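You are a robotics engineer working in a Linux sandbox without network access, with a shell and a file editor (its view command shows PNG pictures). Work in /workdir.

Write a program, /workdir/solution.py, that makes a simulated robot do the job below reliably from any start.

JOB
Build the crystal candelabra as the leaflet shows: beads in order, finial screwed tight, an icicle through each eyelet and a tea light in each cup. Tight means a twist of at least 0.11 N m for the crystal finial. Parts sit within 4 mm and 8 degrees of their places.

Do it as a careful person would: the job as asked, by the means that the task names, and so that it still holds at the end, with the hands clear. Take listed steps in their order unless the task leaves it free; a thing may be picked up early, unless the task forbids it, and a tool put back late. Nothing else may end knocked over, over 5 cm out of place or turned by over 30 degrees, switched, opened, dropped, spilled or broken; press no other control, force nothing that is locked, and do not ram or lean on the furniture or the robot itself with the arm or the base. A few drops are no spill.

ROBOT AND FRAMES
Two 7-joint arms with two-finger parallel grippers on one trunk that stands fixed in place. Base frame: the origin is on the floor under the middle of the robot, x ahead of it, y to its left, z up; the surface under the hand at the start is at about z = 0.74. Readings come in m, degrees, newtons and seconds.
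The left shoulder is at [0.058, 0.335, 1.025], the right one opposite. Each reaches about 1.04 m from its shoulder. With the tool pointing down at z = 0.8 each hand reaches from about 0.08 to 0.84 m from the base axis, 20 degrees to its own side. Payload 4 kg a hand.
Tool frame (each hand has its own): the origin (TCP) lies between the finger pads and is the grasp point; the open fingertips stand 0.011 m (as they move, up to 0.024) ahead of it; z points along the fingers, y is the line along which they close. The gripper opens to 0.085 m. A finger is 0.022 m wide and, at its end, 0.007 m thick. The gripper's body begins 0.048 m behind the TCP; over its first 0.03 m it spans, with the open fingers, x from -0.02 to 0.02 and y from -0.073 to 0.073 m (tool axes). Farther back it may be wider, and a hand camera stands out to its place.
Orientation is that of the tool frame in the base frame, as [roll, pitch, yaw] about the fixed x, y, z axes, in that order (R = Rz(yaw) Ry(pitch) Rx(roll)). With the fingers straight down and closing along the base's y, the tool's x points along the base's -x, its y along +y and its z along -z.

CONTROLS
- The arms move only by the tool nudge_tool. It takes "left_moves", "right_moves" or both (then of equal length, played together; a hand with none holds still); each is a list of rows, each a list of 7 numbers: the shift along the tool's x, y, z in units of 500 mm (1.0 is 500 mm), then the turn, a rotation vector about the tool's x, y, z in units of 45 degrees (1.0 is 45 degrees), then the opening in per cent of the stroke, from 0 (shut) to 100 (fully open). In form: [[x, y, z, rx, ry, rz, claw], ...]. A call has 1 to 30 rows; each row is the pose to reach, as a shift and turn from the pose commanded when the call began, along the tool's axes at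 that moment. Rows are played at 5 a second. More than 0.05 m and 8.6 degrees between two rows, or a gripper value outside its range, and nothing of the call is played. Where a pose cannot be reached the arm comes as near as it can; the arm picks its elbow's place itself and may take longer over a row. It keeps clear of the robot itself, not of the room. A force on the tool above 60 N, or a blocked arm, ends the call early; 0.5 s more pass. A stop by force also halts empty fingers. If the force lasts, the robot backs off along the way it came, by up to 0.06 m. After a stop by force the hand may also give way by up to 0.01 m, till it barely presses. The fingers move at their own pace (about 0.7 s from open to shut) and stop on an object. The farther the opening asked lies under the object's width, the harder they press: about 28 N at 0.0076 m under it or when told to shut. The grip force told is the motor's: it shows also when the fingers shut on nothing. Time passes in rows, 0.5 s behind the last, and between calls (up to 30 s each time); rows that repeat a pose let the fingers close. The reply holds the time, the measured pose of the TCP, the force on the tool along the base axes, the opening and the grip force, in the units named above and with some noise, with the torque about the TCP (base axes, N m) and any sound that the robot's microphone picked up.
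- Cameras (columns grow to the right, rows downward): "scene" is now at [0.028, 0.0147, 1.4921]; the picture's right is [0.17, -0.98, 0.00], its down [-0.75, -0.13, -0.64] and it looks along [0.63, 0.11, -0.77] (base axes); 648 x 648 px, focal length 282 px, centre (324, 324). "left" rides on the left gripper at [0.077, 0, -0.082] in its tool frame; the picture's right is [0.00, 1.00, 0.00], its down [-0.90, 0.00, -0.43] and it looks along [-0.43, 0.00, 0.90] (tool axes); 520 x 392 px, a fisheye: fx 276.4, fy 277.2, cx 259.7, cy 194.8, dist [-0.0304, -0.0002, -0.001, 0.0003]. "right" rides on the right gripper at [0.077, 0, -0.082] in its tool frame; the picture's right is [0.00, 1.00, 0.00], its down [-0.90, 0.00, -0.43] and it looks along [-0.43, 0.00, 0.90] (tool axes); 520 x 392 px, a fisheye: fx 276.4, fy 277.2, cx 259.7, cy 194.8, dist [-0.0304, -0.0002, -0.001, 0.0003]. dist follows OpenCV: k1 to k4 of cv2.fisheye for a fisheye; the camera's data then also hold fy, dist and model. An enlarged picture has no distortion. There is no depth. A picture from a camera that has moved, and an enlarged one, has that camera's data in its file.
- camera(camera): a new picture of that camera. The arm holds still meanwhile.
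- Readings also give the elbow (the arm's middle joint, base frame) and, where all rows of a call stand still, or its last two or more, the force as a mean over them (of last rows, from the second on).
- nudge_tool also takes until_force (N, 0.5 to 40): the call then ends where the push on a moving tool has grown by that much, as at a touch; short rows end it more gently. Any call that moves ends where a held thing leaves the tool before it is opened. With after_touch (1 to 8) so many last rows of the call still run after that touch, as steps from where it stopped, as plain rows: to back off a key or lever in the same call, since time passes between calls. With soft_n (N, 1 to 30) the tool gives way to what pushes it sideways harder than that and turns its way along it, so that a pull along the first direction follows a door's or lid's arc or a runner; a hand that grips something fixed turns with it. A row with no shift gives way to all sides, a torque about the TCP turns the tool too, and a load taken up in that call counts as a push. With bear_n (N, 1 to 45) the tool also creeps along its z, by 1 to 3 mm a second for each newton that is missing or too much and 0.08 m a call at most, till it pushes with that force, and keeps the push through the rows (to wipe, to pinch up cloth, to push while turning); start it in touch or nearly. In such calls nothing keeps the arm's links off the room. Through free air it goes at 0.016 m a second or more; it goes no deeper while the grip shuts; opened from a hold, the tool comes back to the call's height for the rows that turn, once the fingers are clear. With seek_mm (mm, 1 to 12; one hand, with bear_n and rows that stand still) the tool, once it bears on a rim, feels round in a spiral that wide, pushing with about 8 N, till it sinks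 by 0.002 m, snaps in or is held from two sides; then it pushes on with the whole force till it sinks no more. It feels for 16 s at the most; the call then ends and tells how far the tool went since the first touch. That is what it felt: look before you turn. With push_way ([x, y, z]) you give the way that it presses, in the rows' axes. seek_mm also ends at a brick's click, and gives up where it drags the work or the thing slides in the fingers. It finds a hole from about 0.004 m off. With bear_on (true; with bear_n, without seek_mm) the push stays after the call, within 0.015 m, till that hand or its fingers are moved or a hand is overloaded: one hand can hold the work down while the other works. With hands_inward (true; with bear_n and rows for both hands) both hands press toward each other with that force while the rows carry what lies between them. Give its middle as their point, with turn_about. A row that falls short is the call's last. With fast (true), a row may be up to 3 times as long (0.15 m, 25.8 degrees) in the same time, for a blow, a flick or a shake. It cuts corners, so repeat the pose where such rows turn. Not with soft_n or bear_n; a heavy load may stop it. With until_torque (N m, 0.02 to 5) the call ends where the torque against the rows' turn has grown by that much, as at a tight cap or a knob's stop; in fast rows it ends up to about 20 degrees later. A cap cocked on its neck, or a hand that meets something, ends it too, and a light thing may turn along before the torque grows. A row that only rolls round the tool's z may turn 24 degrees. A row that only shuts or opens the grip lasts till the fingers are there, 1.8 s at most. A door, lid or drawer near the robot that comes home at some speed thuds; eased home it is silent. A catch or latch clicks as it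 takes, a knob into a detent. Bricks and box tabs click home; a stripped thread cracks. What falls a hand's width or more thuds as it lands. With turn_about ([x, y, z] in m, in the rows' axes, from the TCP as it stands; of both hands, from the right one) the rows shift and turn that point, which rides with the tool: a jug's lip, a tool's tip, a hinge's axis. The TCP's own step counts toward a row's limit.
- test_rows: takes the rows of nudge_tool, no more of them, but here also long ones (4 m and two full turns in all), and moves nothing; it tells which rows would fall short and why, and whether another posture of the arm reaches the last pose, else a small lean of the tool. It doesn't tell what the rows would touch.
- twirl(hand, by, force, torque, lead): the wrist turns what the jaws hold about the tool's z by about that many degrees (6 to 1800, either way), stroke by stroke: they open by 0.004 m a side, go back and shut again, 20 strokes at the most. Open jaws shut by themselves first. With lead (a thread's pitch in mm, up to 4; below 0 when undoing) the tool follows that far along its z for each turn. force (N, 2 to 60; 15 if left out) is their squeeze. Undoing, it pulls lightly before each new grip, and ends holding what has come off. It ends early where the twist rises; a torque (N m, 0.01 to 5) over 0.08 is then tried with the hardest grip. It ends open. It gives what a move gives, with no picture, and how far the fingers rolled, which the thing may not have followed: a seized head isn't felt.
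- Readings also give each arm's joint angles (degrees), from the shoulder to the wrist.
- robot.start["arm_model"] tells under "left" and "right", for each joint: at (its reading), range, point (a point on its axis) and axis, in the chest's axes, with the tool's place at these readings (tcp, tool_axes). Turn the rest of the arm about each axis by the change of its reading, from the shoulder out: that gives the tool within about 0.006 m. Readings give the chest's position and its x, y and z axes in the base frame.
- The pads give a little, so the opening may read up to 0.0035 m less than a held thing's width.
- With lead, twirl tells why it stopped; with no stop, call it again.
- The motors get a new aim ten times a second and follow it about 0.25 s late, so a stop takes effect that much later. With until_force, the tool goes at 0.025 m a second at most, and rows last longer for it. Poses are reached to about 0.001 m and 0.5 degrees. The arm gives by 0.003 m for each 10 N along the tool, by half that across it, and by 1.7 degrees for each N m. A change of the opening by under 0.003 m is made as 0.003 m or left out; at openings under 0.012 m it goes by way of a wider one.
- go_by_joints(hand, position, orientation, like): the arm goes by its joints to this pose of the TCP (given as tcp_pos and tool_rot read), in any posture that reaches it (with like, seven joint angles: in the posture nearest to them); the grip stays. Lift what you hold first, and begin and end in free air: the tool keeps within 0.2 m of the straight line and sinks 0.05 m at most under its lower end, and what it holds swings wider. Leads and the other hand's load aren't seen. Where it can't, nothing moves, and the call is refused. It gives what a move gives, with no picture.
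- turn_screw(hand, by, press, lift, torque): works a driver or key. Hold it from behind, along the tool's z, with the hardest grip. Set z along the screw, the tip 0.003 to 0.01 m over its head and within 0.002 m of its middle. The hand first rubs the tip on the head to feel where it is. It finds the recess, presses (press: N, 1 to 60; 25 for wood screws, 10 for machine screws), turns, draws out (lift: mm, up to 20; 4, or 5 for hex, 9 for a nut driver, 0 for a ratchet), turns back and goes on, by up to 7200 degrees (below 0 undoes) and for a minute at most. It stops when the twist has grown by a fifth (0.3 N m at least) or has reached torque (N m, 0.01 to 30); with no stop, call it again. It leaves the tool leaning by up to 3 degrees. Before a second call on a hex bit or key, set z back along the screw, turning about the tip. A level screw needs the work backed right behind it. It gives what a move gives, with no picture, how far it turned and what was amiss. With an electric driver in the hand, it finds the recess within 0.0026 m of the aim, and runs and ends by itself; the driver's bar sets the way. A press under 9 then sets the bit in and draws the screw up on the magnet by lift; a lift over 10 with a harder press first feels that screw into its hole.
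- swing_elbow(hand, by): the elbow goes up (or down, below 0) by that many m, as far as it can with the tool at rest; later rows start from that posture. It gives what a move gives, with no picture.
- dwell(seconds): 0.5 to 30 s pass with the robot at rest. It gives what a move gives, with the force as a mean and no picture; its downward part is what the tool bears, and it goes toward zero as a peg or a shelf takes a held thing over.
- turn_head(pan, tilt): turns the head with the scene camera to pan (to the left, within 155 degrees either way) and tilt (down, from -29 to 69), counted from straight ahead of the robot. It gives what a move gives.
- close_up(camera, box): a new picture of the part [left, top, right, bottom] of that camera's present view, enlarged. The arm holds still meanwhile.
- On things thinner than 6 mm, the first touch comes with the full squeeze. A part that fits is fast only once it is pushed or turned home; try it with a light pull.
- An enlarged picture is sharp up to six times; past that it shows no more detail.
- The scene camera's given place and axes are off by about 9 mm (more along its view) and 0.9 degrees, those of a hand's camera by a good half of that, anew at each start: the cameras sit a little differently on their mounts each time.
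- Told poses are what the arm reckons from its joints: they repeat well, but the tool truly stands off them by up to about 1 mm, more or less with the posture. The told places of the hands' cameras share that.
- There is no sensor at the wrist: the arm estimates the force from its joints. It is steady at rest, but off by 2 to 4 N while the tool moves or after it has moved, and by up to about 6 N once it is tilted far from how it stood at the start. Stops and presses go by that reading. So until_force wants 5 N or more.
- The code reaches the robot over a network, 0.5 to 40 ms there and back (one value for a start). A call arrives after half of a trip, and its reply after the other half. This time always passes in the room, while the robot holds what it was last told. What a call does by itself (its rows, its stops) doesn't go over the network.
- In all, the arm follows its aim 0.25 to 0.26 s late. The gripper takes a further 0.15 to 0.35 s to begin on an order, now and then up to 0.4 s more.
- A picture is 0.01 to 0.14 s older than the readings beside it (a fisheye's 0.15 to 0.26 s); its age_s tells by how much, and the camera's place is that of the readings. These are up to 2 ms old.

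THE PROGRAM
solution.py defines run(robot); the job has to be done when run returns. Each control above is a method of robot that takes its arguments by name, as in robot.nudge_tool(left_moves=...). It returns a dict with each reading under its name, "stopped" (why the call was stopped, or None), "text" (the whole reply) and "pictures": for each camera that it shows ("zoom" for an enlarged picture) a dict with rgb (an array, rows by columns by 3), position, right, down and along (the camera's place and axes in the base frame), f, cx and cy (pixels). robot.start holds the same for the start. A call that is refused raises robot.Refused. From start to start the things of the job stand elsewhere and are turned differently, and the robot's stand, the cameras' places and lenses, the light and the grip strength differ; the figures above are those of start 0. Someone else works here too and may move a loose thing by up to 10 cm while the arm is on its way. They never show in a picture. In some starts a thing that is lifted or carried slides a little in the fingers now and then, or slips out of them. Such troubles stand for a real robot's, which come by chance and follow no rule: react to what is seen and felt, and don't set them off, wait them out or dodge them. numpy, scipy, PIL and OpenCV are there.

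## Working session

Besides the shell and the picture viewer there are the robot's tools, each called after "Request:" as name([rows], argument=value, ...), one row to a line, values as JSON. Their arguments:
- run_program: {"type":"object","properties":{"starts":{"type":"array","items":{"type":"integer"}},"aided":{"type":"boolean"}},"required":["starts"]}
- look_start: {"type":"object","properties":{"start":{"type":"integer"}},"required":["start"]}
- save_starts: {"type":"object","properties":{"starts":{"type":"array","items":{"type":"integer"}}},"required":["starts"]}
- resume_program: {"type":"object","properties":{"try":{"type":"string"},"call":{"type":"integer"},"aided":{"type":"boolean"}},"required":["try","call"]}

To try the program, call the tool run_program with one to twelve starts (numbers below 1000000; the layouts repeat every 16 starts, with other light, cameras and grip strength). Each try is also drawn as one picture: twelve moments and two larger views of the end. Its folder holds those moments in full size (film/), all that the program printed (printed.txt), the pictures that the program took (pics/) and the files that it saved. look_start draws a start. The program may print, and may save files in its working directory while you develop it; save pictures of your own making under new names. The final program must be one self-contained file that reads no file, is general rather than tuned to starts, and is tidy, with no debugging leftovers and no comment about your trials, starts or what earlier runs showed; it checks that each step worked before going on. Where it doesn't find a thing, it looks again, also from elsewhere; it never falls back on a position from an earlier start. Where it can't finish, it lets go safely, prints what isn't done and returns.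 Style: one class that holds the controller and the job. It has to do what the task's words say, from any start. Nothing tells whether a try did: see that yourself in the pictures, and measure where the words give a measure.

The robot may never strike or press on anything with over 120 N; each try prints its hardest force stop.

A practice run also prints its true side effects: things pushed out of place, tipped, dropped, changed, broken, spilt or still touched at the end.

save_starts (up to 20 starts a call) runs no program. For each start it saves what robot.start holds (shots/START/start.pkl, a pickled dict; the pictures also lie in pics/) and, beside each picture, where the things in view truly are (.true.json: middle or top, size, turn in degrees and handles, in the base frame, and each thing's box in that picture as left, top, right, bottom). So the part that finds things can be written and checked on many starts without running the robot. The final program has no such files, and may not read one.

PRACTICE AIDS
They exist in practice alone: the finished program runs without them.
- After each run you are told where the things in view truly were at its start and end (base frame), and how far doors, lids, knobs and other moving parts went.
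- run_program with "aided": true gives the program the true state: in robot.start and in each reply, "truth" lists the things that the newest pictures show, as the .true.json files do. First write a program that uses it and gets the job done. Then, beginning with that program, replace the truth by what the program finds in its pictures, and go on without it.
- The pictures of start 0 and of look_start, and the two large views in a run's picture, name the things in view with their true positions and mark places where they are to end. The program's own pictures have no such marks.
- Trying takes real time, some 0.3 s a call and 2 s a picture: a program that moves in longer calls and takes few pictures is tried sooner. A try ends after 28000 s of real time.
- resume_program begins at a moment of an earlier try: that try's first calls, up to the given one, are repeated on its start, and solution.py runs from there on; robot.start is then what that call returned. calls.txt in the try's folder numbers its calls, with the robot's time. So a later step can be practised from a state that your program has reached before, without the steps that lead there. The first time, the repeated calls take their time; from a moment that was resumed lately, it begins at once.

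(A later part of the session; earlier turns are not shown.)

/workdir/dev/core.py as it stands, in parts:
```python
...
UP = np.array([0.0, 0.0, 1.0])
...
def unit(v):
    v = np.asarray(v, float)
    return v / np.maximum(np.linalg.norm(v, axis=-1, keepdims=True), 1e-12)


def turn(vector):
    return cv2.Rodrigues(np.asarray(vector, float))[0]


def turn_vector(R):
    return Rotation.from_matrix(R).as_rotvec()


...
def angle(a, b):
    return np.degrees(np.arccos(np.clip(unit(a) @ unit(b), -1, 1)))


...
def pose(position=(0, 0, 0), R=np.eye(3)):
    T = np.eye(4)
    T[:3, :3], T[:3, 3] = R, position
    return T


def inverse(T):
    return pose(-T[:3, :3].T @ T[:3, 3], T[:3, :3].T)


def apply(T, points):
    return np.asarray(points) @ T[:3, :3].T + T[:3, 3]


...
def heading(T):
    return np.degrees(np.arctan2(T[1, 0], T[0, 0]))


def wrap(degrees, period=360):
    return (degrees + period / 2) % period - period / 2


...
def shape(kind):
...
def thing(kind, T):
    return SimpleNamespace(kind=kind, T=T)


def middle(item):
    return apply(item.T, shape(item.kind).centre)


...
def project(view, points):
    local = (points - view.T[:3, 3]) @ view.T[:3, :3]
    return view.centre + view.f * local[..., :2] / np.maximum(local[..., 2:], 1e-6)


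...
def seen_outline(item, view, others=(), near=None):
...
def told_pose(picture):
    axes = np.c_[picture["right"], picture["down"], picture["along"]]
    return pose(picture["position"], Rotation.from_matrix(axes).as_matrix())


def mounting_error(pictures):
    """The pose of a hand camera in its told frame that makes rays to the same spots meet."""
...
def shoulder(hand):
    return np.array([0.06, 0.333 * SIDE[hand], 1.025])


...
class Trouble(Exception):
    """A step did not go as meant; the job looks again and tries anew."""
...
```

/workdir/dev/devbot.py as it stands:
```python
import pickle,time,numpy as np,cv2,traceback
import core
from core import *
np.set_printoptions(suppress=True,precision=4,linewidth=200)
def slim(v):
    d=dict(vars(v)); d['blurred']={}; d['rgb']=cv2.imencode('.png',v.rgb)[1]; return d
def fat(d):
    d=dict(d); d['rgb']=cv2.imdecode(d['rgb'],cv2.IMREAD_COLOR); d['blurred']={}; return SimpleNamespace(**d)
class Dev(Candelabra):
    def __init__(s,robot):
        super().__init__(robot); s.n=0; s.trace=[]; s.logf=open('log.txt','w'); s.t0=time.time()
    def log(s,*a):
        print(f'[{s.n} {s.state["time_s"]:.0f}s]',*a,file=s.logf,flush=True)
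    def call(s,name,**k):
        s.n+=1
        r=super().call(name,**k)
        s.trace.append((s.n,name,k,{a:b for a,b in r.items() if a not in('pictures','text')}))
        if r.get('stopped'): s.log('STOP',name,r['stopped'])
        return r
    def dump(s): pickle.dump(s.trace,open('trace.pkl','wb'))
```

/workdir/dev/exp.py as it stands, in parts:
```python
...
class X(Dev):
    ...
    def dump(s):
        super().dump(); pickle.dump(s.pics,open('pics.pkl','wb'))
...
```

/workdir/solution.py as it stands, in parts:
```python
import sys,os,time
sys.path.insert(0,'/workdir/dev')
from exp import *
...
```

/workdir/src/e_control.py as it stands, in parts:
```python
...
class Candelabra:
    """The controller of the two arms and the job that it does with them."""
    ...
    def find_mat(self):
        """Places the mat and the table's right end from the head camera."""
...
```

```bash
cd /workdir; cat runs/010_start11/log.txt | cut -c1-220
```

```text
[7 20s] go right [0.5649 0.0017 0.8306] [-0.2, 0.6, -0.7] [-0.11, -0.09, 0.06] None None
[10 24s] go right [0.5637 0.0002 0.7706] [-0.6, 0.8, -1.6] [-0.2, -0.04, 0.16] None None
[13 27s] grip 0.048 20.8
[14 28s] go right [0.5643 0.0008 0.8503] [1.0, 0.7, -1.0] [0.0, 0.12, -0.09] None None
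[17 31s] go right [0.5642 0.0004 1.0006] [0.0, 0.0, -0.9] [-0.01, 0.13, 0.02] None None
[19 34s] go right [0.4652 0.0395 0.9596] [0.6, 0.8, -0.1] [-0.07, 0.26, 0.14] None None
[22 38s] go right [0.4647 0.0389 0.8865] [-1.3, -0.1, -0.8] [0.07, -0.21, 0.03] None None
[25 42s] time_s: 41.5 | left_tcp_pos: [0.4501, 0.3498, 1.05] | left_tool_rot: [179.9, 0.0, -89.8] | left_force: [0.4, 0.0, 1.5] | {}
[26 43s] go right [0.4649 0.0385 0.9898] [0.1, 0.9, -1.1] [-0.13, -0.03, -0.12] None None
[29 45s] go right [0.4649 0.0386 0.9996] [-0.1, 1.3, -2.0] [-0.11, -0.02, -0.02] None None
[31 50s] go right [ 0.4229 -0.1299  0.8381] [-0.4, 1.4, 1.0] [-0.31, 0.01, 0.18] None None
[34 54s] go right [ 0.4238 -0.1297  0.7778] [0.4, 1.0, 0.9] [-0.28, 0.11, 0.27] None None
[37 57s] grip 0.034 25.5
[38 58s] go right [ 0.4243 -0.1285  0.8589] [1.4, 1.0, -0.4] [-0.26, 0.25, -0.01] None None
[41 61s] go right [ 0.4241 -0.128   1.0006] [1.0, 1.6, 0.1] [-0.29, 0.16, -0.05] None None
[43 64s] go right [0.4644 0.0387 0.9667] [0.3, 0.6, -1.1] [-0.14, 0.11, -0.06] None None
[46 69s] go right [0.4655 0.0387 0.8868] [0.9, 2.6, -0.2] [-0.32, 0.2, 0.15] None None
[49 72s] time_s: 71.8 | left_tcp_pos: [0.4501, 0.3498, 1.05] | left_tool_rot: [179.9, 0.0, -89.8] | left_force: [-0.1, 0.0, 0.6]  {}
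[50 73s] go right [0.4644 0.0405 0.997 ] [0.5, 2.3, -1.0] [-0.38, 0.19, 0.07] None None
[53 75s] go right [0.4647 0.04   1.0003] [0.5, 0.3, -1.5] [-0.02, 0.2, -0.01] None None
[55 80s] go right [ 0.4675 -0.2665  0.8326] [0.4, 0.1, -0.1] [0.03, 0.17, 0.14] None None
[58 84s] go right [ 0.4682 -0.266   0.7732] [0.7, 0.5, 0.0] [-0.14, 0.18, 0.25] None None
[61 86s] grip 0.028 18.0
[62 88s] go right [ 0.4685 -0.2657  0.8535] [0.5, 1.4, -1.1] [-0.12, 0.04, 0.06] None None
[65 90s] go right [ 0.4686 -0.2654  1.0004] [0.1, -1.4, -1.0] [0.15, -0.01, -0.03] None None
[67 94s] go right [0.4665 0.0388 0.9623] [0.5, -0.4, 0.4] [-0.02, 0.04, 0.12] None None
[70 99s] go right [0.4652 0.0399 0.8867] [-0.4, 0.1, 1.2] [-0.25, 0.01, 0.14] None None
[73 102s] time_s: 102.0 | left_tcp_pos: [0.4501, 0.3498, 1.05] | left_tool_rot: [179.9, 0.0, -89.8] | left_force: [-0.7, 0.1, 0.9] {}
[74 104s] go right [0.4654 0.0406 0.9927] [0.0, 0.6, -1.3] [-0.1, -0.04, -0.05] None None
[77 106s] go right [0.4653 0.04   1.0003] [1.6, 0.7, 0.0] [-0.19, 0.21, -0.07] None None
[79 110s] go right [ 0.5524 -0.2116  0.8407] [-0.3, -1.0, -0.8] [0.12, 0.0, -0.07] None None
[82 114s] go right [ 0.5513 -0.212   0.7813] [-0.2, 1.4, 0.2] [-0.3, 0.0, 0.05] None None
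[85 117s] grip 0.044 21.1
[86 118s] go right [ 0.5527 -0.2119  0.861 ] [-0.5, 1.5, -0.9] [-0.27, 0.14, -0.04] None None
[89 121s] go right [ 0.5524 -0.2122  1.0007] [1.0, 0.2, -1.7] [-0.09, 0.25, 0.07] None None
[91 124s] go right [0.4643 0.039  0.9714] [0.3, 1.3, -1.6] [-0.33, 0.11, -0.03] None None
[94 130s] go right [0.4651 0.0399 0.8864] [-0.1, -0.4, 0.9] [-0.2, 0.04, 0.33] None None
[97 132s] time_s: 132.5 | left_tcp_pos: [0.45, 0.3498, 1.05] | left_tool_rot: [179.9, 0.0, -89.8] | left_force: [-1.2, 0.0, 0.7] | {}
[98 134s] go right [0.4638 0.0405 1.001 ] [-0.7, 0.9, -1.8] [-0.35, -0.04, 0.05] None None
```

```bash
cd /workdir && cat > dev/t1.py <<'EOF'
import sys; sys.path.insert(0,'dev')
from devbot import *
tr=pickle.load(open('runs/010_start11/trace.pkl','rb'))
def tool(r,h='right'): return pose(r[h+'_tcp_pos'],Rotation.from_euler('xyz',r[h+'_tool_rot'],degrees=True).as_matrix())
C=None
for n,name,k,r in tr:
    if r.get('heard'): print(n,'HEARD',r['heard'])
    if 'right_tcp_pos' not in r: continue
    M=tool(r)
    if name=='swing_elbow': C=M.copy()
    if name=='nudge_tool' and 'right_moves' in k:
        row=np.array(k['right_moves'][-1]); C=C@pose(row[:3]*.5,turn(np.radians(row[3:6]*45)))
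    if C is not None and name!='close_up' and n<64:
        print(n,name[:5],np.round((M[:3,3]-C[:3,3])*1e3,1),np.round(np.degrees(turn_vector(M[:3,:3]@C[:3,:3].T)),2))
print(tr[30][3]["right joints allow a turn about the tool's z of"])
EOF
python dev/t1.py
```

```text
1 swing [0. 0. 0.] [0. 0. 0.]
2 nudge [ 0.   0.2 -0.2] [0. 0. 0.]
3 nudge [ 0.3  0.  -0.4] [-0.14  0.02  0.12]
4 nudge [0.4 0.7 0.3] [-0.04 -0.18 -0.18]
5 swing [0. 0. 0.] [0. 0. 0.]
6 nudge [-1.8  0.2 -0.3] [-0.15  0.26  0.2 ]
7 nudge [-1.7  0.5 -0.4] [0.12 0.19 0.4 ]
8 dwell [-1.4  0.8  0.3] [0.17 0.1  0.4 ]
10 nudge [-1.8  0.1  0.2] [-0.   0.   0.3]
11 dwell [-1.9  0.2 -0.1] [-0.   0.   0.3]
13 nudge [-1.9  0.2 -0. ] [-0.   0.   0.3]
14 nudge [-1.6  0.  -0.5] [0.04 0.14 0.2 ]
15 dwell [-1.6 -0.1 -0.7] [0.04 0.14 0.2 ]
17 nudge [-1.3 -0.5 -0.1] [0.04 0.14 0.2 ]
18 nudge [-2.  -0.6 -0.1] [0.33 0.42 0.2 ]
19 nudge [-1.7 -0.2  0.1] [0.12 0.19 0.2 ]
20 dwell [-1.6 -0.1  0. ] [0.12 0.19 0.2 ]
22 nudge [-1.8 -0.3 -0.5] [-0.17 -0.1   0.2 ]
23 dwell [-1.7 -0.3 -0.1] [-0.17 -0.1   0.2 ]
25 HEARD thud
25 nudge [-1.7 -0.3 -0.1] [-0.17 -0.1   0.2 ]
26 nudge [-1.6 -0.8  0.3] [ 0.05 -0.09  0.3 ]
27 dwell [-1.6 -0.8  0.1] [-0.   0.   0.3]
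29 nudge [-1.6 -0.7 -0.3] [-0.   0.   0.3]
30 nudge [-0.6 -0.4  0. ] [ 0.2 -0.   0.2]
31 nudge [-1.7 -0.8 -0.2] [ 0.3  0.1 -0. ]
32 dwell [-1.5 -0.6  0.2] [ 0.4 -0.  -0. ]
34 nudge [-1.7 -0.8 -0.2] [0.3 0.1 0.1]
35 dwell [-1.6 -0.8  0.1] [ 0.3 -0.   0.1]
37 nudge [-1.6 -0.8  0.1] [ 0.3 -0.   0.1]
38 nudge [-1.3 -0.8  0.7] [ 0.2 -0.   0.2]
39 dwell [-1.4 -0.7  0.2] [0.2 0.1 0.2]
41 nudge [-1.2 -0.7  0.8] [0.2 0.1 0.2]
42 nudge [-1.3 -0.1  0.4] [0.2 0.1 0.3]
43 nudge [-1.9 -0.6 -0. ] [0.2 0.1 0.3]
44 dwell [-2.  -0.5  0.4] [0.2 0.1 0.4]
46 nudge [-1.5 -0.8  0.2] [0.2 0.2 0.4]
47 dwell [-1.4 -0.7  0.5] [0.2 0.1 0.4]
49 nudge [-1.5 -0.7  0.5] [0.2 0.1 0.4]
50 nudge [-1.8  0.1  0.4] [0.2 0.1 0.5]
51 dwell [-1.6 -0.1 -0.1] [0.2 0.2 0.5]
53 nudge [-1.5 -0.4  0.2] [0.2 0.1 0.5]
54 nudge [-0.4 -0.5  0.2] [ 0.3 -0.   0.2]
55 nudge [-0.9 -0.1 -0.4] [0.2 0.3 0.4]
56 dwell [-0.8 -0.3 -0.1] [0.3 0.2 0.4]
58 nudge [-0.8  0.  -0.1] [0.2 0.1 0.1]
59 dwell [-0.7 -0.1 -0.1] [ 0.2 -0.   0.1]
61 nudge [-0.7 -0.1  0. ] [ 0.2 -0.   0.1]
62 nudge [-0.3 -0.1  0.4] [0.1 0.1 0.1]
63 dwell [-0.6  0.  -0.1] [0.1 0.1 0.2]
[300.0, -180.0]
```

```bash
cd /workdir && cat > dev/pm.py <<'EOF'
import sys,pickle,numpy as np,cv2
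# pm.py pics.pkl out cols size [indices]
L=pickle.load(open(sys.argv[1],'rb')); out,cols,sz=sys.argv[2],int(sys.argv[3]),int(sys.argv[4]); idx=[int(a) for a in sys.argv[5:]] or range(len(L))
W=np.zeros(((len(idx)+cols-1)//cols*sz,cols*sz,3),np.uint8)
for j,i in enumerate(idx):
    im=cv2.resize(cv2.imdecode(L[i]['rgb'],1),(sz,sz),interpolation=cv2.INTER_AREA); cv2.putText(im,f"{i} {L[i].get('tag','')}",(3,12),0,.45,(255,0,0))
    W[j//cols*sz:j//cols*sz+sz,j%cols*sz:j%cols*sz+sz]=im
cv2.imwrite(out,W[...,::-1],[1,92])
EOF
python dev/pm.py runs/010_start11/pics.pkl m.jpg 6 260
```

```text
(no output)
```

View /workdir/m.jpg

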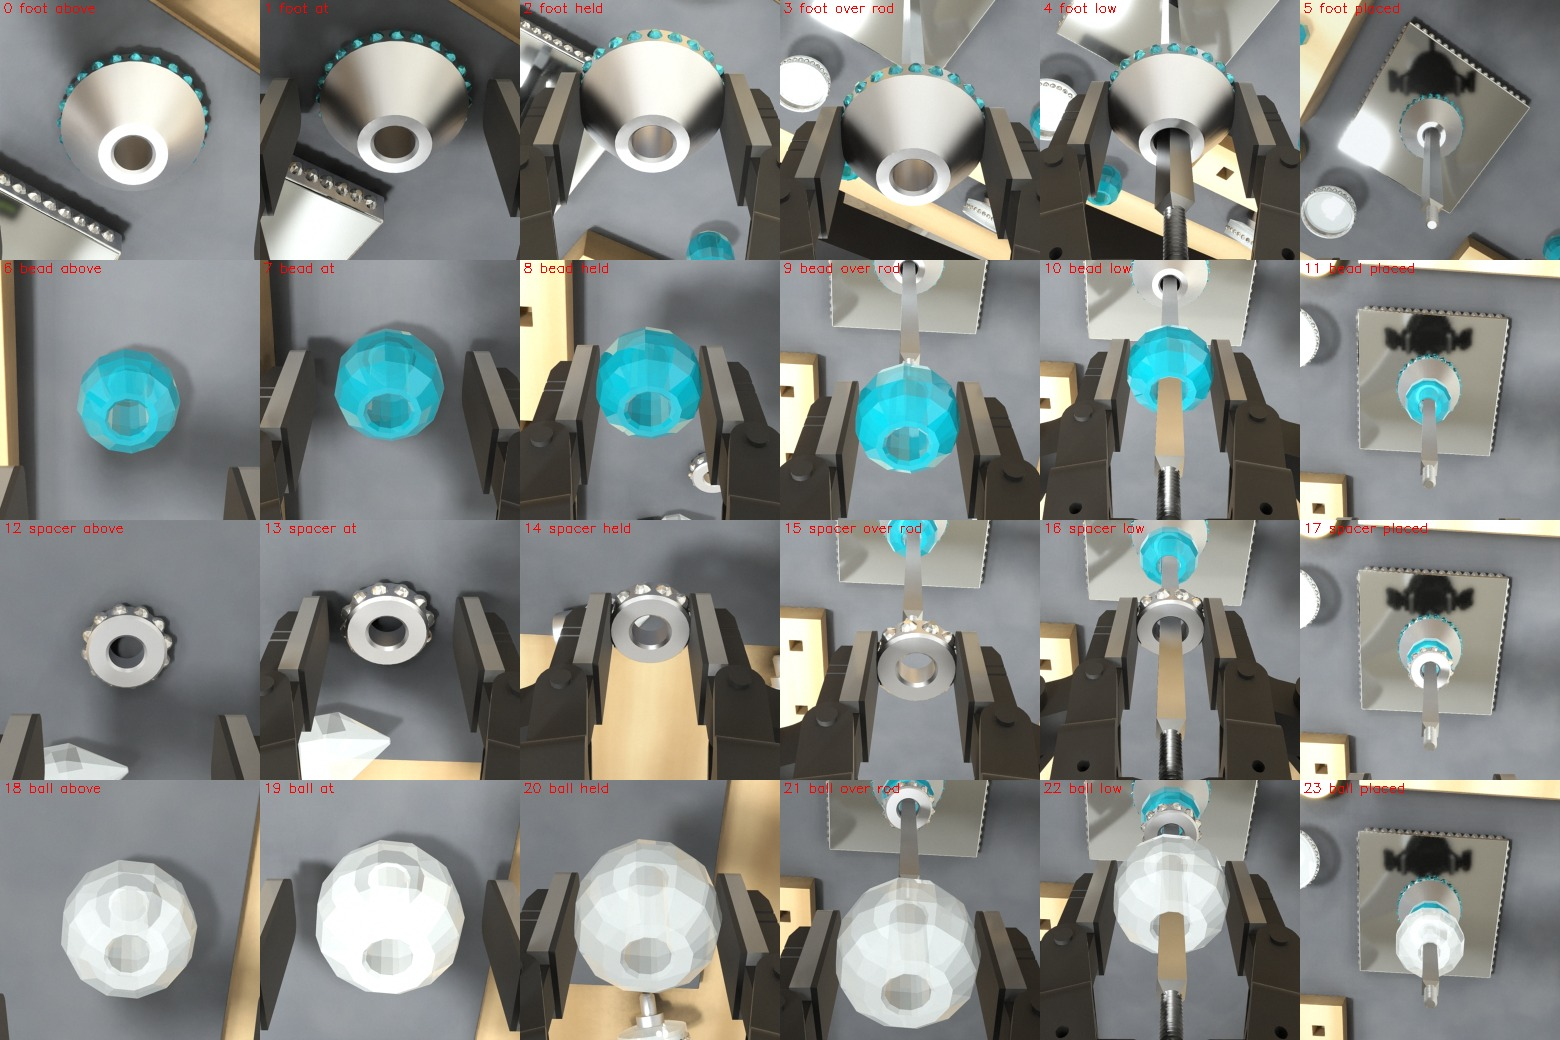

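```bash
cd /workdir && cat > dev/vt.py <<'EOF'
import sys,os; sys.path.insert(0,'/workdir/dev')
from devbot import *
def load(f,mount=None):
    L=[fat(d) for d in pickle.load(open(f,'rb'))]
    if mount:
        for v in L: v.T=v.T@mount[v.camera]
    return L
def draw(v,items,others=(),size=None,crop=None,col=(255,0,0)):
    k=2; im=cv2.resize(v.rgb,None,fx=k,fy=k,interpolation=cv2.INTER_CUBIC)
    for it in items:
        p,a=seen_outline(it,v,[o for o in others if o is not it])
        for q in project(v,p): cv2.circle(im,(int(round((q[0]+.5)*k*16-8)),int(round((q[1]+.5)*k*16-8))),26,col,-1,cv2.LINE_AA,4)
    if crop is not None:
        c=(project(v,crop[0])+.5)*k; r=v.f*crop[1]/np.linalg.norm(crop[0]-v.T[:3,3])*k
        im=cv2.warpAffine(im,np.array([[size/2/r,0,size/2-c[0]*size/2/r],[0,size/2/r,size/2-c[1]*size/2/r]]),(size,size),flags=cv2.INTER_LINEAR)
    return im if size is None else cv2.resize(im,(size,size),interpolation=cv2.INTER_AREA)
def sheet(ims,cols,out='m.jpg',labels=None):
    sz=ims[0].shape[0]; sw=ims[0].shape[1]; W=np.zeros(((len(ims)+cols-1)//cols*sz,cols*sw,3),np.uint8)
    for j,im in enumerate(ims):
        im=im.copy()
        if labels: cv2.putText(im,str(labels[j]),(3,12),0,.42,(255,255,0),1,cv2.LINE_AA)
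        W[j//cols*sz:j//cols*sz+sz,j%cols*sw:j%cols*sw+sw]=im
    cv2.imwrite(out,W[...,::-1],[1,90])
def tilt(it): return angle(it.T[:3,2],UP)
EOF
cat > dev/t2.py <<'EOF'
from vt import *
L=pickle.load(open('runs/006_start11/log.pkl','rb'))
print([ (e['tag']) for e in L][:40], L[0].keys())
EOF
PYTHONPATH=dev python dev/t2.py; sed -n 40,55p dev/cal0.py
```

```text
    e=geo(x)[0]
    print(len(M),ok.sum(),'t mm',np.round(x[:3]*1000,2),'r deg',np.round(np.degrees(x[3:6]),3),'med mrad',np.round(np.median(abs(e))*1000,2))
    if per:
        x=np.r_[x,np.zeros(3*len(F))]
        x=least_squares(lambda x:np.r_[geo(x)[0]/0.001,x[6:]/0.001],x,loss='cauchy',x_scale=0.01).x
        e=geo(x)[0]
        print('   per: t mm',np.round(x[:3]*1000,2),'r deg',np.round(np.degrees(x[3:6]),3),'med mrad',np.round(np.median(abs(e))*1000,2),'offs',np.round(x[6:].reshape(-1,3).std(0)*1000,2))
    return x[:6]
if __name__=='__main__':
  for s in (0,11):
    L=pickle.load(open(f'runs/006_start{s}/log.pkl','rb'))
    for h in('right','left'):
        for tag in('fish','cal'):
            t=time.time(); print(s,h,tag,end=' '); P=[e['pic'] for e in L if e['hand']==h and e['tag']==tag]
            calib(P,per=True)
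            print('      half',end=' ');calib(P[::2]); print('      half',end=' ');calib(P[1::2])Traceback (most recent call last):
  File "/workdir/dev/t2.py", line 1, in <module>
    from vt import *
  File "/workdir/dev/vt.py", line 2, in <module>
    from devbot import *
  File "/workdir/dev/devbot.py", line 1, in <module>
    import pickle,time,numpy as np,cv2,traceback
ModuleNotFoundError: No module named 'cv2'
```

```bash
cd /workdir && echo $PYTHONPATH; cat > dev/t2.py <<'EOF'
from vt import *
M={}
for s in (0,11):
    L=pickle.load(open(f'runs/006_start{s}/log.pkl','rb')); M[s]={}
    for h in SIDE:
        M[s][h],n=mounting_error([e['pic'] for e in L if e['hand']==h and e['tag']=='fish'])
        print(s,h,n,M[s][h][:3,3]*1e3,np.degrees(turn_vector(M[s][h][:3,:3])))
pickle.dump(M,open('dev/mounts.pkl','wb'))
V=load('runs/010_start11/pics.pkl',M[11])
ims=[];lab=[]
for i,(kind,p) in enumerate([('foot',(.564,.001,.748)),('bead',(.424,-.129,.748)),('spacer',(.468,-.266,.748)),('ball',(.552,-.212,.748))]):
    vs=V[6*i:6*i+2]; it=thing(kind,pose(np.array(p)+[.002,-.001,0])); t=time.time()
    f=fit(it,vs,slack=3*MM); print(kind,(f.T[:3,3]-p)*1e3,tilt(f),f.score,f.support,time.time()-t)
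    for v in vs: ims.append(draw(v,[f],size=390,crop=(middle(f),shape(kind).radius*1.15))); lab.append(kind)
sheet(ims,4,labels=lab)
EOF
python dev/t2.py
```

```text
0 left 2139 [-4.3662  3.7972  4.5309] [0.1236 0.2039 0.1276]
0 right 2021 [-1.3476 -1.4107 -1.742 ] [ 0.4679 -0.2545 -0.2403]
11 left 2203 [ 4.0703  2.1079 -7.5229] [-0.1837  0.2338  0.0167]
11 right 2405 [ -0.6085   1.2777 -11.8089] [ 0.5711  0.0963 -0.4797]
foot [ 1.5975 -1.0556  3.9423] 4.4258691525777 0.478953870084459 161.88640808854714 0.08227300643920898
bead [ 0.263  -1.9163  0.6905] 4.10318781399226 0.68611704848726 142.02622903686282 0.06544303894042969
spacer [-0.6549 -1.0595  0.7301] 8.883619531954286 0.6718891112433257 194.84784226056445 0.07145380973815918
ball [-0.1733 -0.8317  1.9213] 2.9467693429028765 0.6368509541169803 161.760142345713 0.07354092597961426
```

View /workdir/m.jpg

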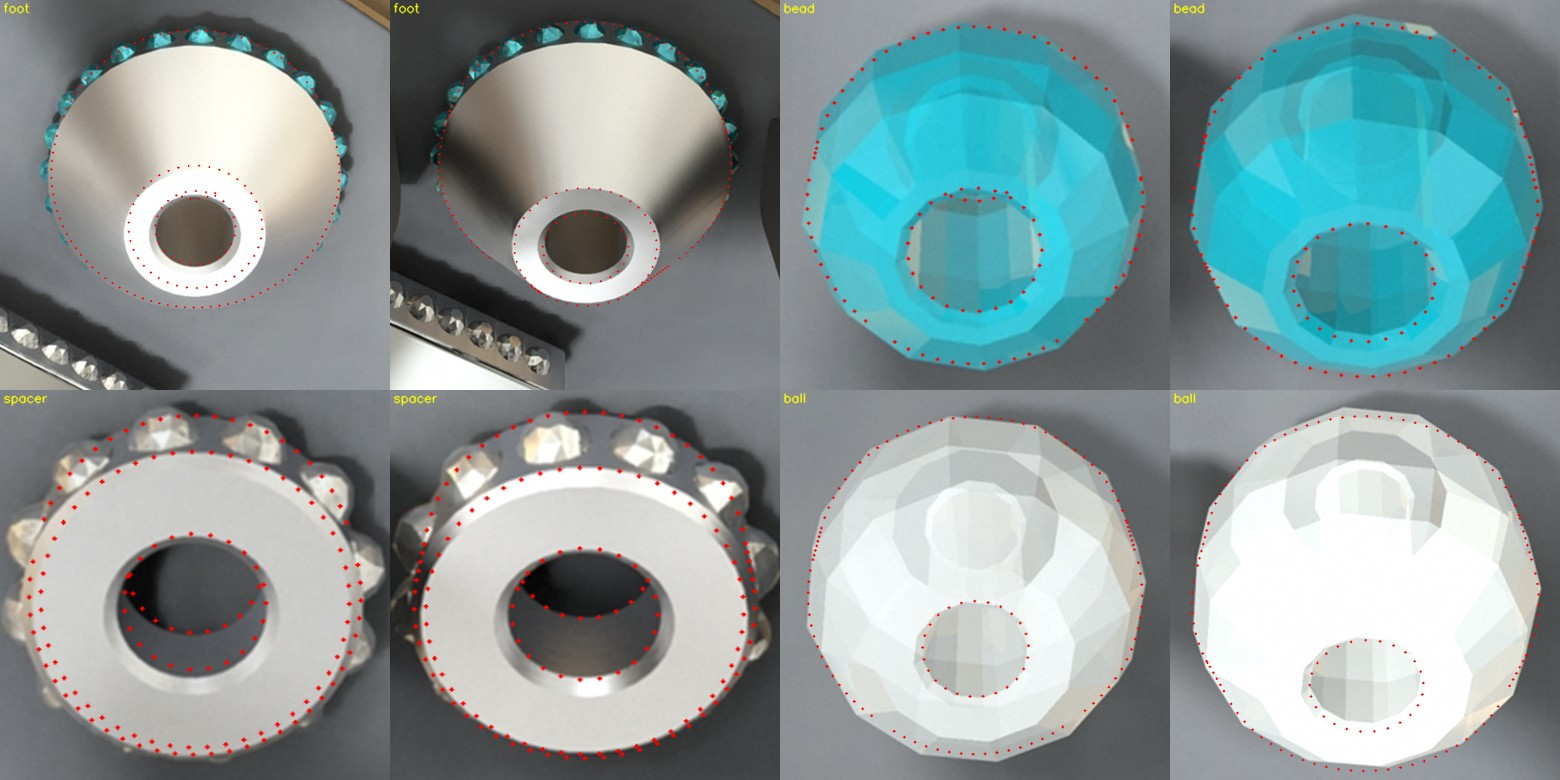

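```bash
cd /workdir && cat runs/005_start0/solution.py | head -60; python - <<'EOF'
import pickle
for r in ('003','004','005'):
    L=pickle.load(open(f'runs/{r}_start0/log.pkl','rb')); print(r,[(i,e['tag']) for i,e in enumerate(L)], L[0].keys())
EOF
```

```text
import sys,os,time
sys.path.insert(0,'/workdir/dev')
from lib0 import *
def view_R(az,pitch):
    return rz(az)@ry(-pitch)@DOWN
def run(robot):
    b=Bot(robot); t=time.time()
    H=np.array([0.42,-0.1,1.0])
    def show(h,X,w,az,dz,tag,Hz=0):
        o='left' if h=='right' else 'right'
        X=np.array(X)
        b.move(h,[X[0],X[1],1.0],view_R(az,0),op=(w+0.016)/0.085*100)
        b.move(h,X+[0,0,dz+0.03]); b.move(h,X+[0,0,dz],step=0.01)
        b.zoom(h,X,0.08,tag)
        b.move(h,op=max(0,(w-0.005)/0.085*100)); b.call('dwell',seconds=0.5)
        print(tag,b.r[h+'_grip_width'],b.r[h+'_gripper_force'],b.pose(h)[0])
        b.move(h,[X[0],X[1],1.0])
        b.move(h,H,view_R(-90 if h=='right' else 90,0))
        b.call('dwell',seconds=1); print(b.r[h+'_force'])
        b.zoom(h,H+[0,0,-dz],0.07,tag)
        b.zoom(o,H+[0,0,-dz],0.07,tag)
        b.move(h,H+[0,0,0.03],rx(25 if h=='right' else -25)@view_R(-90 if h=='right' else 90,0))
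        b.zoom(o,H+[0,0,0.03-dz],0.08,tag)
        b.move(h,[X[0],X[1],1.0],view_R(az,0))
        b.move(h,X+[0,0,dz+0.03]); b.move(h,X+[0,0,dz+0.0005],step=0.01)
        b.move(h,op=(w+0.016)/0.085*100)
        b.move(h,[X[0],X[1],1.0])
    b.move('right',[0.45,-0.35,1.05],DOWN)
    b.look('left',H,view_R(-90,55),0.27,0.1,'x',off=9.5)
    show('right',[0.569,-0.111,0.765],0.045,-90,0.026,'cup')
    show('right',[0.432,-0.057,0.762],0.032,0,0.014,'bead')
    show('right',[0.729,-0.246,0.767],0.042,0,0.014,'ball')
    show('right',[0.649,-0.032,0.753],0.027,-90,0.019,'spacer')
    H[1]=0.1
    b.move('left',[0.45,0.35,1.05],DOWN,op=100)
    b.move('right',op=100)
    b.look('right',H,view_R(90,55),0.27,0.1,'x',off=9.5)
    show('left',[0.471,0.258,0.767],0.038,0,0.008,'light')
    show('left',[0.555,0.175,0.812],0.015,0,0.016,'icicle')
    b.save()
003 [(0, 'fin'), (1, 'fin'), (2, 'spacer'), (3, 'spacer'), (4, 'cup'), (5, 'cup'), (6, 'ball'), (7, 'ball'), (8, 'bead'), (9, 'bead')] dict_keys(['tag', 'hand', 'pic', 'pose', 'truth', 'box', 'w', 'q'])
004 [(0, 'crown'), (1, 'crown'), (2, 'crown'), (3, 'crown'), (4, 'crown'), (5, 'crown'), (6, 'crown'), (7, 'rod'), (8, 'base'), (9, 'rod'), (10, 'base'), (11, 'rod'), (12, 'base'), (13, 'rodtop'), (14, 'base'), (15, 'x'), (16, 'hand'), (17, 'hand'), (18, 'hand'), (19, 'x'), (20, 'fing'), (21, 'own'), (22, 'fing'), (23, 'own'), (24, 'fing'), (25, 'own'), (26, 'fing'), (27, 'own'), (28, 'fing'), (29, 'own')] dict_keys(['tag', 'hand', 'pic', 'pose', 'truth', 'box', 'w', 'q'])
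005 [(0, 'x'), (1, 'cup'), (2, 'cup'), (3, 'cup'), (4, 'cup'), (5, 'bead'), (6, 'bead'), (7, 'bead'), (8, 'bead'), (9, 'ball'), (10, 'ball'), (11, 'ball'), (12, 'ball'), (13, 'spacer'), (14, 'spacer'), (15, 'spacer'), (16, 'spacer'), (17, 'x'), (18, 'light'), (19, 'light'), (20, 'light'), (21, 'light'), (22, 'icicle'), (23, 'icicle'), (24, 'icicle'), (25, 'icicle')] dict_keys(['tag', 'hand', 'pic', 'pose', 'truth', 'box', 'w', 'q'])
```

```bash
cd /workdir && cat >> dev/vt.py <<'EOF'
MOUNT=pickle.load(open('/workdir/dev/mounts.pkl','rb'))
def old(run,s=0):
    out=[]
    for e in pickle.load(open(f'/workdir/runs/{run}_start{s}/log.pkl','rb')):
        p=e['pic']; P=e['pose']
        v=SimpleNamespace(rgb=p['rgb'],f=p['f'],centre=np.array([p['cx'],p['cy']])-.5,T=told_pose(p)@MOUNT[s][e['hand']],blurred={},camera=e['hand'],hands=[],tag=e['tag'],pose=P,w=e['w'])
        out.append(v)
    return out
def ortho(v,O,ex,ey,xr,yr,size,grid=5,label=1):
    res=max(xr[1]-xr[0],yr[1]-yr[0])/size
    xs=xr[0]+(np.arange(size)+.5)*res; ys=yr[1]-(np.arange(size)+.5)*res
    X=O+(xs[None,:,None]*ex+ys[:,None,None]*ey)*MM
    im=cv2.remap(v.rgb,project(v,X).astype('f4'),None,cv2.INTER_CUBIC); o=im.copy()
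    for g in np.arange(np.ceil(xr[0]/grid),xs[-1]/grid):
        c=int((g*grid-xr[0])/res); cv2.line(o,(c,0),(c,size),(255,0,0) if g==0 else (0,160,255),1)
        if g%label==0: cv2.putText(im,f'{g*grid:.0f}',(c-6,10),0,0.36,(255,0,0))
    for g in np.arange(np.ceil(ys[-1]/grid),yr[1]/grid):
        c=int((yr[1]-g*grid)/res); cv2.line(o,(0,c),(size,c),(255,0,0) if g==0 else (0,160,255),1)
        if g%label==0: cv2.putText(im,f'{g*grid:.0f}',(0,c),0,0.36,(255,0,0))
    return cv2.addWeighted(im,0.75,o,0.25,0)
EOF
cat > dev/t3.py <<'EOF'
from vt import *
V=old('005'); ims=[]
for i,dz,h in [(3,.026+.017,35),(7,.028,28),(11,.033,38),(15,.024,10),(20,.027,39),(24,.072,63)]:
    own=V[i-1]; tcp=np.array(own.pose[0]); v=V[i]; O=tcp-UP*dz
    d=v.T[:3,3]-O; print(v.tag,d,np.degrees(np.arctan2(d[2],np.hypot(*d[:2]))))
    ex=unit(np.cross(UP,d)); r=max(28,h/2+4) if i!=15 else 18
    ims.append(ortho(v,O,ex,UP,(-r,r),(h/2-r,h/2+r),520))
sheet(ims,3)
EOF
python dev/t3.py
```

```text
cup [-0.0041  0.263   0.0454] 9.79388310261168
bead [-0.0034  0.2638  0.0317] 6.852578390085152
ball [-0.0044  0.2636  0.0369] 7.968625753170373
spacer [-0.0041  0.2631  0.0274] 5.945754631483043
light [ 0.0012 -0.274   0.0262] 5.460546819036773
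icicle [ 0.0011 -0.2746  0.0704] 14.376585498375869
```

View /workdir/m.jpg

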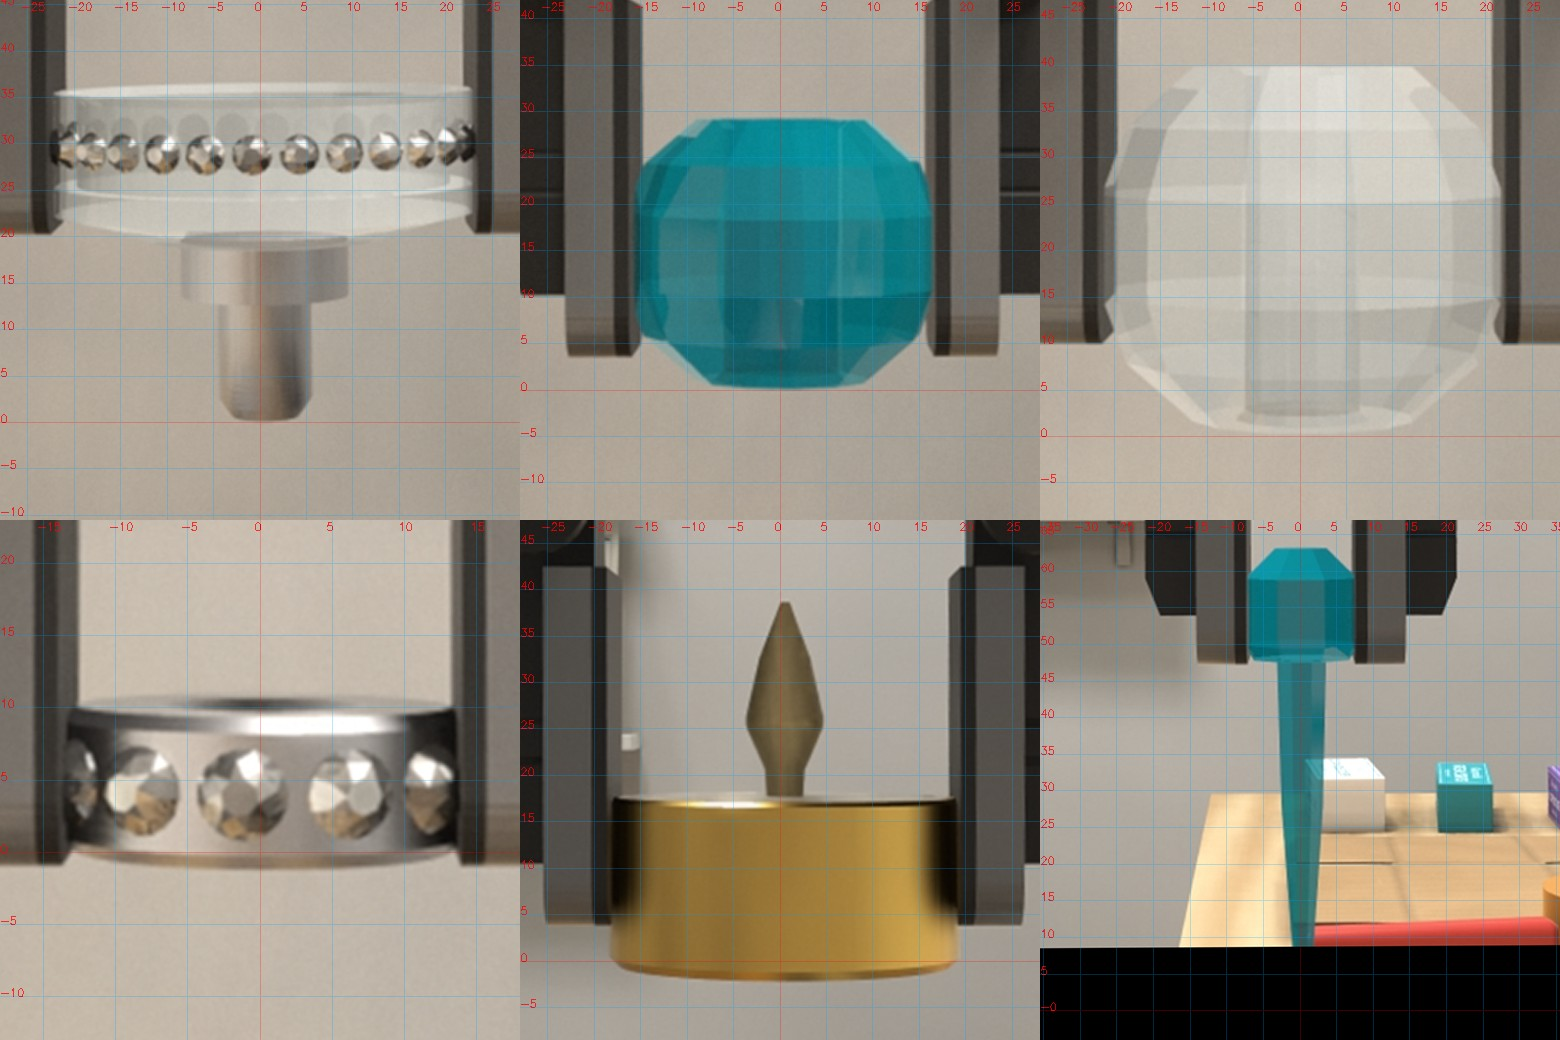

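```bash
cd /workdir && df -h . | tail -1; cat > dev/t4.py <<'EOF'
from vt import *
import json
for s in range(16):
    st=pickle.load(open(f'shots/{s}/start.pkl','rb'))
    if s==0:
        m=st['arm_model']['right']; print(m.keys() if isinstance(m,dict) else type(m)); print([ (k,v['range']) for k,v in m.items() if isinstance(v,dict) and 'range' in v] or m)
    class R:
        start=st
        def camera(self,camera): return st
        def turn_head(self,**k): raise Trouble('x')
    c=Candelabra(R())
    try: c.find_mat()
    except Trouble: print(s,'nomat'); continue
    g=lambda p: (apply(inverse(c.mat),p)[1]-c.table_end)
    T=json.load(open(f'shots/{s}/pics/000_scene.true.json'))['things']
    P=np.array([t['centre'] for t in T]); L=apply(inverse(c.mat),P)
    d=np.minimum(*[np.linalg.norm((P-shoulder(h))[:,:2],axis=1) for h in SIDE])
    print(s,np.round(c.mat[:2,3],3),round(heading(c.mat)),'end',round(c.table_end,3),'gap shoulder %.2f'%g(shoulder('right')),'at x=.3 %.2f'%g([.3,-.333,1]),'matframe x %.2f %.2f y %.2f %.2f'%(L[:,0].min(),L[:,0].max(),L[:,1].min(),L[:,1].max()),'dsh %.2f %.2f'%(d.min(),d.max()), 'base',np.round(L[0,:2],2),round(wrap(T[0]['yaw']-heading(c.mat),90)))
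EOF
python dev/t4.py
```

```text
/dev/vda        252G  1.7G   80G   3% /
dict_keys(['at', 'range', 'point', 'axis', 'slides', 'tcp', 'tool_axes'])
{'at': [-0.54, 21.96, -41.28, 84.07, 14.57, 79.39, 138.65], 'range': [[-175.0, 175.0], [-126.0, 126.0], [-175.0, 175.0], [2.0, 145.0], [-175.0, 175.0], [-117.0, 117.0], [-175.0, 175.0]], 'point': [[0.06, -0.33, -0.1284], [0.06, -0.3354, 0.0], [0.1385, -0.3425, 0.1951], [0.2133, -0.3384, 0.3918], [0.3633, -0.1983, 0.3551], [0.4414, -0.1293, 0.3356], [0.4414, -0.1293, 0.1682]], 'axis': [[0.0, 0.0, 1.0], [0.0094, 1.0, 0.0], [-0.3739, 0.0035, -0.9275], [-0.6047, 0.7573, 0.2467], [-0.738, -0.6493, 0.1837], [-0.6606, 0.7508, -0.0006], [-0.0006, 0.0002, 1.0]], 'slides': [False, False, False, False, False, False, False], 'tcp': [0.4415, -0.1293, 0.0261], 'tool_axes': [[-1.0, 0.0001, -0.0006], [0.0001, 1.0, -0.0002], [0.0006, -0.0002, -1.0]]}
0 [0.568 0.067] 2 end -0.39 gap shoulder 0.00 at x=.3 -0.00 matframe x -0.18 0.16 y -0.37 0.44 dsh 0.33 0.72 base [ 0.02 -0.  ] 0
1 [ 0.638 -0.071] 4 end -0.39 gap shoulder 0.17 at x=.3 0.15 matframe x -0.22 0.11 y -0.35 0.42 dsh 0.38 0.75 base [-0.02  0.01] -8
2 [ 0.59  -0.012] 14 end -0.454 gap shoulder 0.27 at x=.3 0.21 matframe x -0.16 0.16 y -0.40 0.36 dsh 0.36 0.76 base [ 0.03 -0.02] -1
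3 nomat
4 nomat
5 [0.578 0.001] 3 end -0.55 gap shoulder 0.25 at x=.3 0.23 matframe x -0.15 0.16 y -0.40 0.37 dsh 0.35 0.75 base [ 0.06 -0.03] 3
6 nomat
7 [ 0.501 -0.033] -10 end -0.55 gap shoulder 0.18 at x=.3 0.22 matframe x -0.16 0.24 y -0.37 0.40 dsh 0.25 0.65 base [0.03 0.01] 0
8 [0.556 0.072] 7 end -0.438 gap shoulder 0.09 at x=.3 0.07 matframe x -0.19 0.18 y -0.33 0.44 dsh 0.31 0.73 base [0.01 0.  ] -11
9 [ 0.59  -0.065] -8 end -0.598 gap shoulder 0.26 at x=.3 0.29 matframe x -0.18 0.21 y -0.43 0.45 dsh 0.32 0.71 base [0.01 0.  ] 0
10 [0.547 0.18 ] 14 end -0.39 gap shoulder 0.01 at x=.3 -0.05 matframe x -0.19 0.13 y -0.42 0.34 dsh 0.25 0.68 base [-0.    0.01] 0
11 nomat
12 nomat
13 nomat
14 [0.489 0.014] -5 end -0.598 gap shoulder 0.21 at x=.3 0.23 matframe x -0.15 0.22 y -0.37 0.48 dsh 0.30 0.64 base [0.03 0.02] -2
15 [ 0.548 -0.068] -7 end -0.59 gap shoulder 0.27 at x=.3 0.30 matframe x -0.16 0.17 y -0.39 0.34 dsh 0.31 0.72 base [0.02 0.02] -1
```

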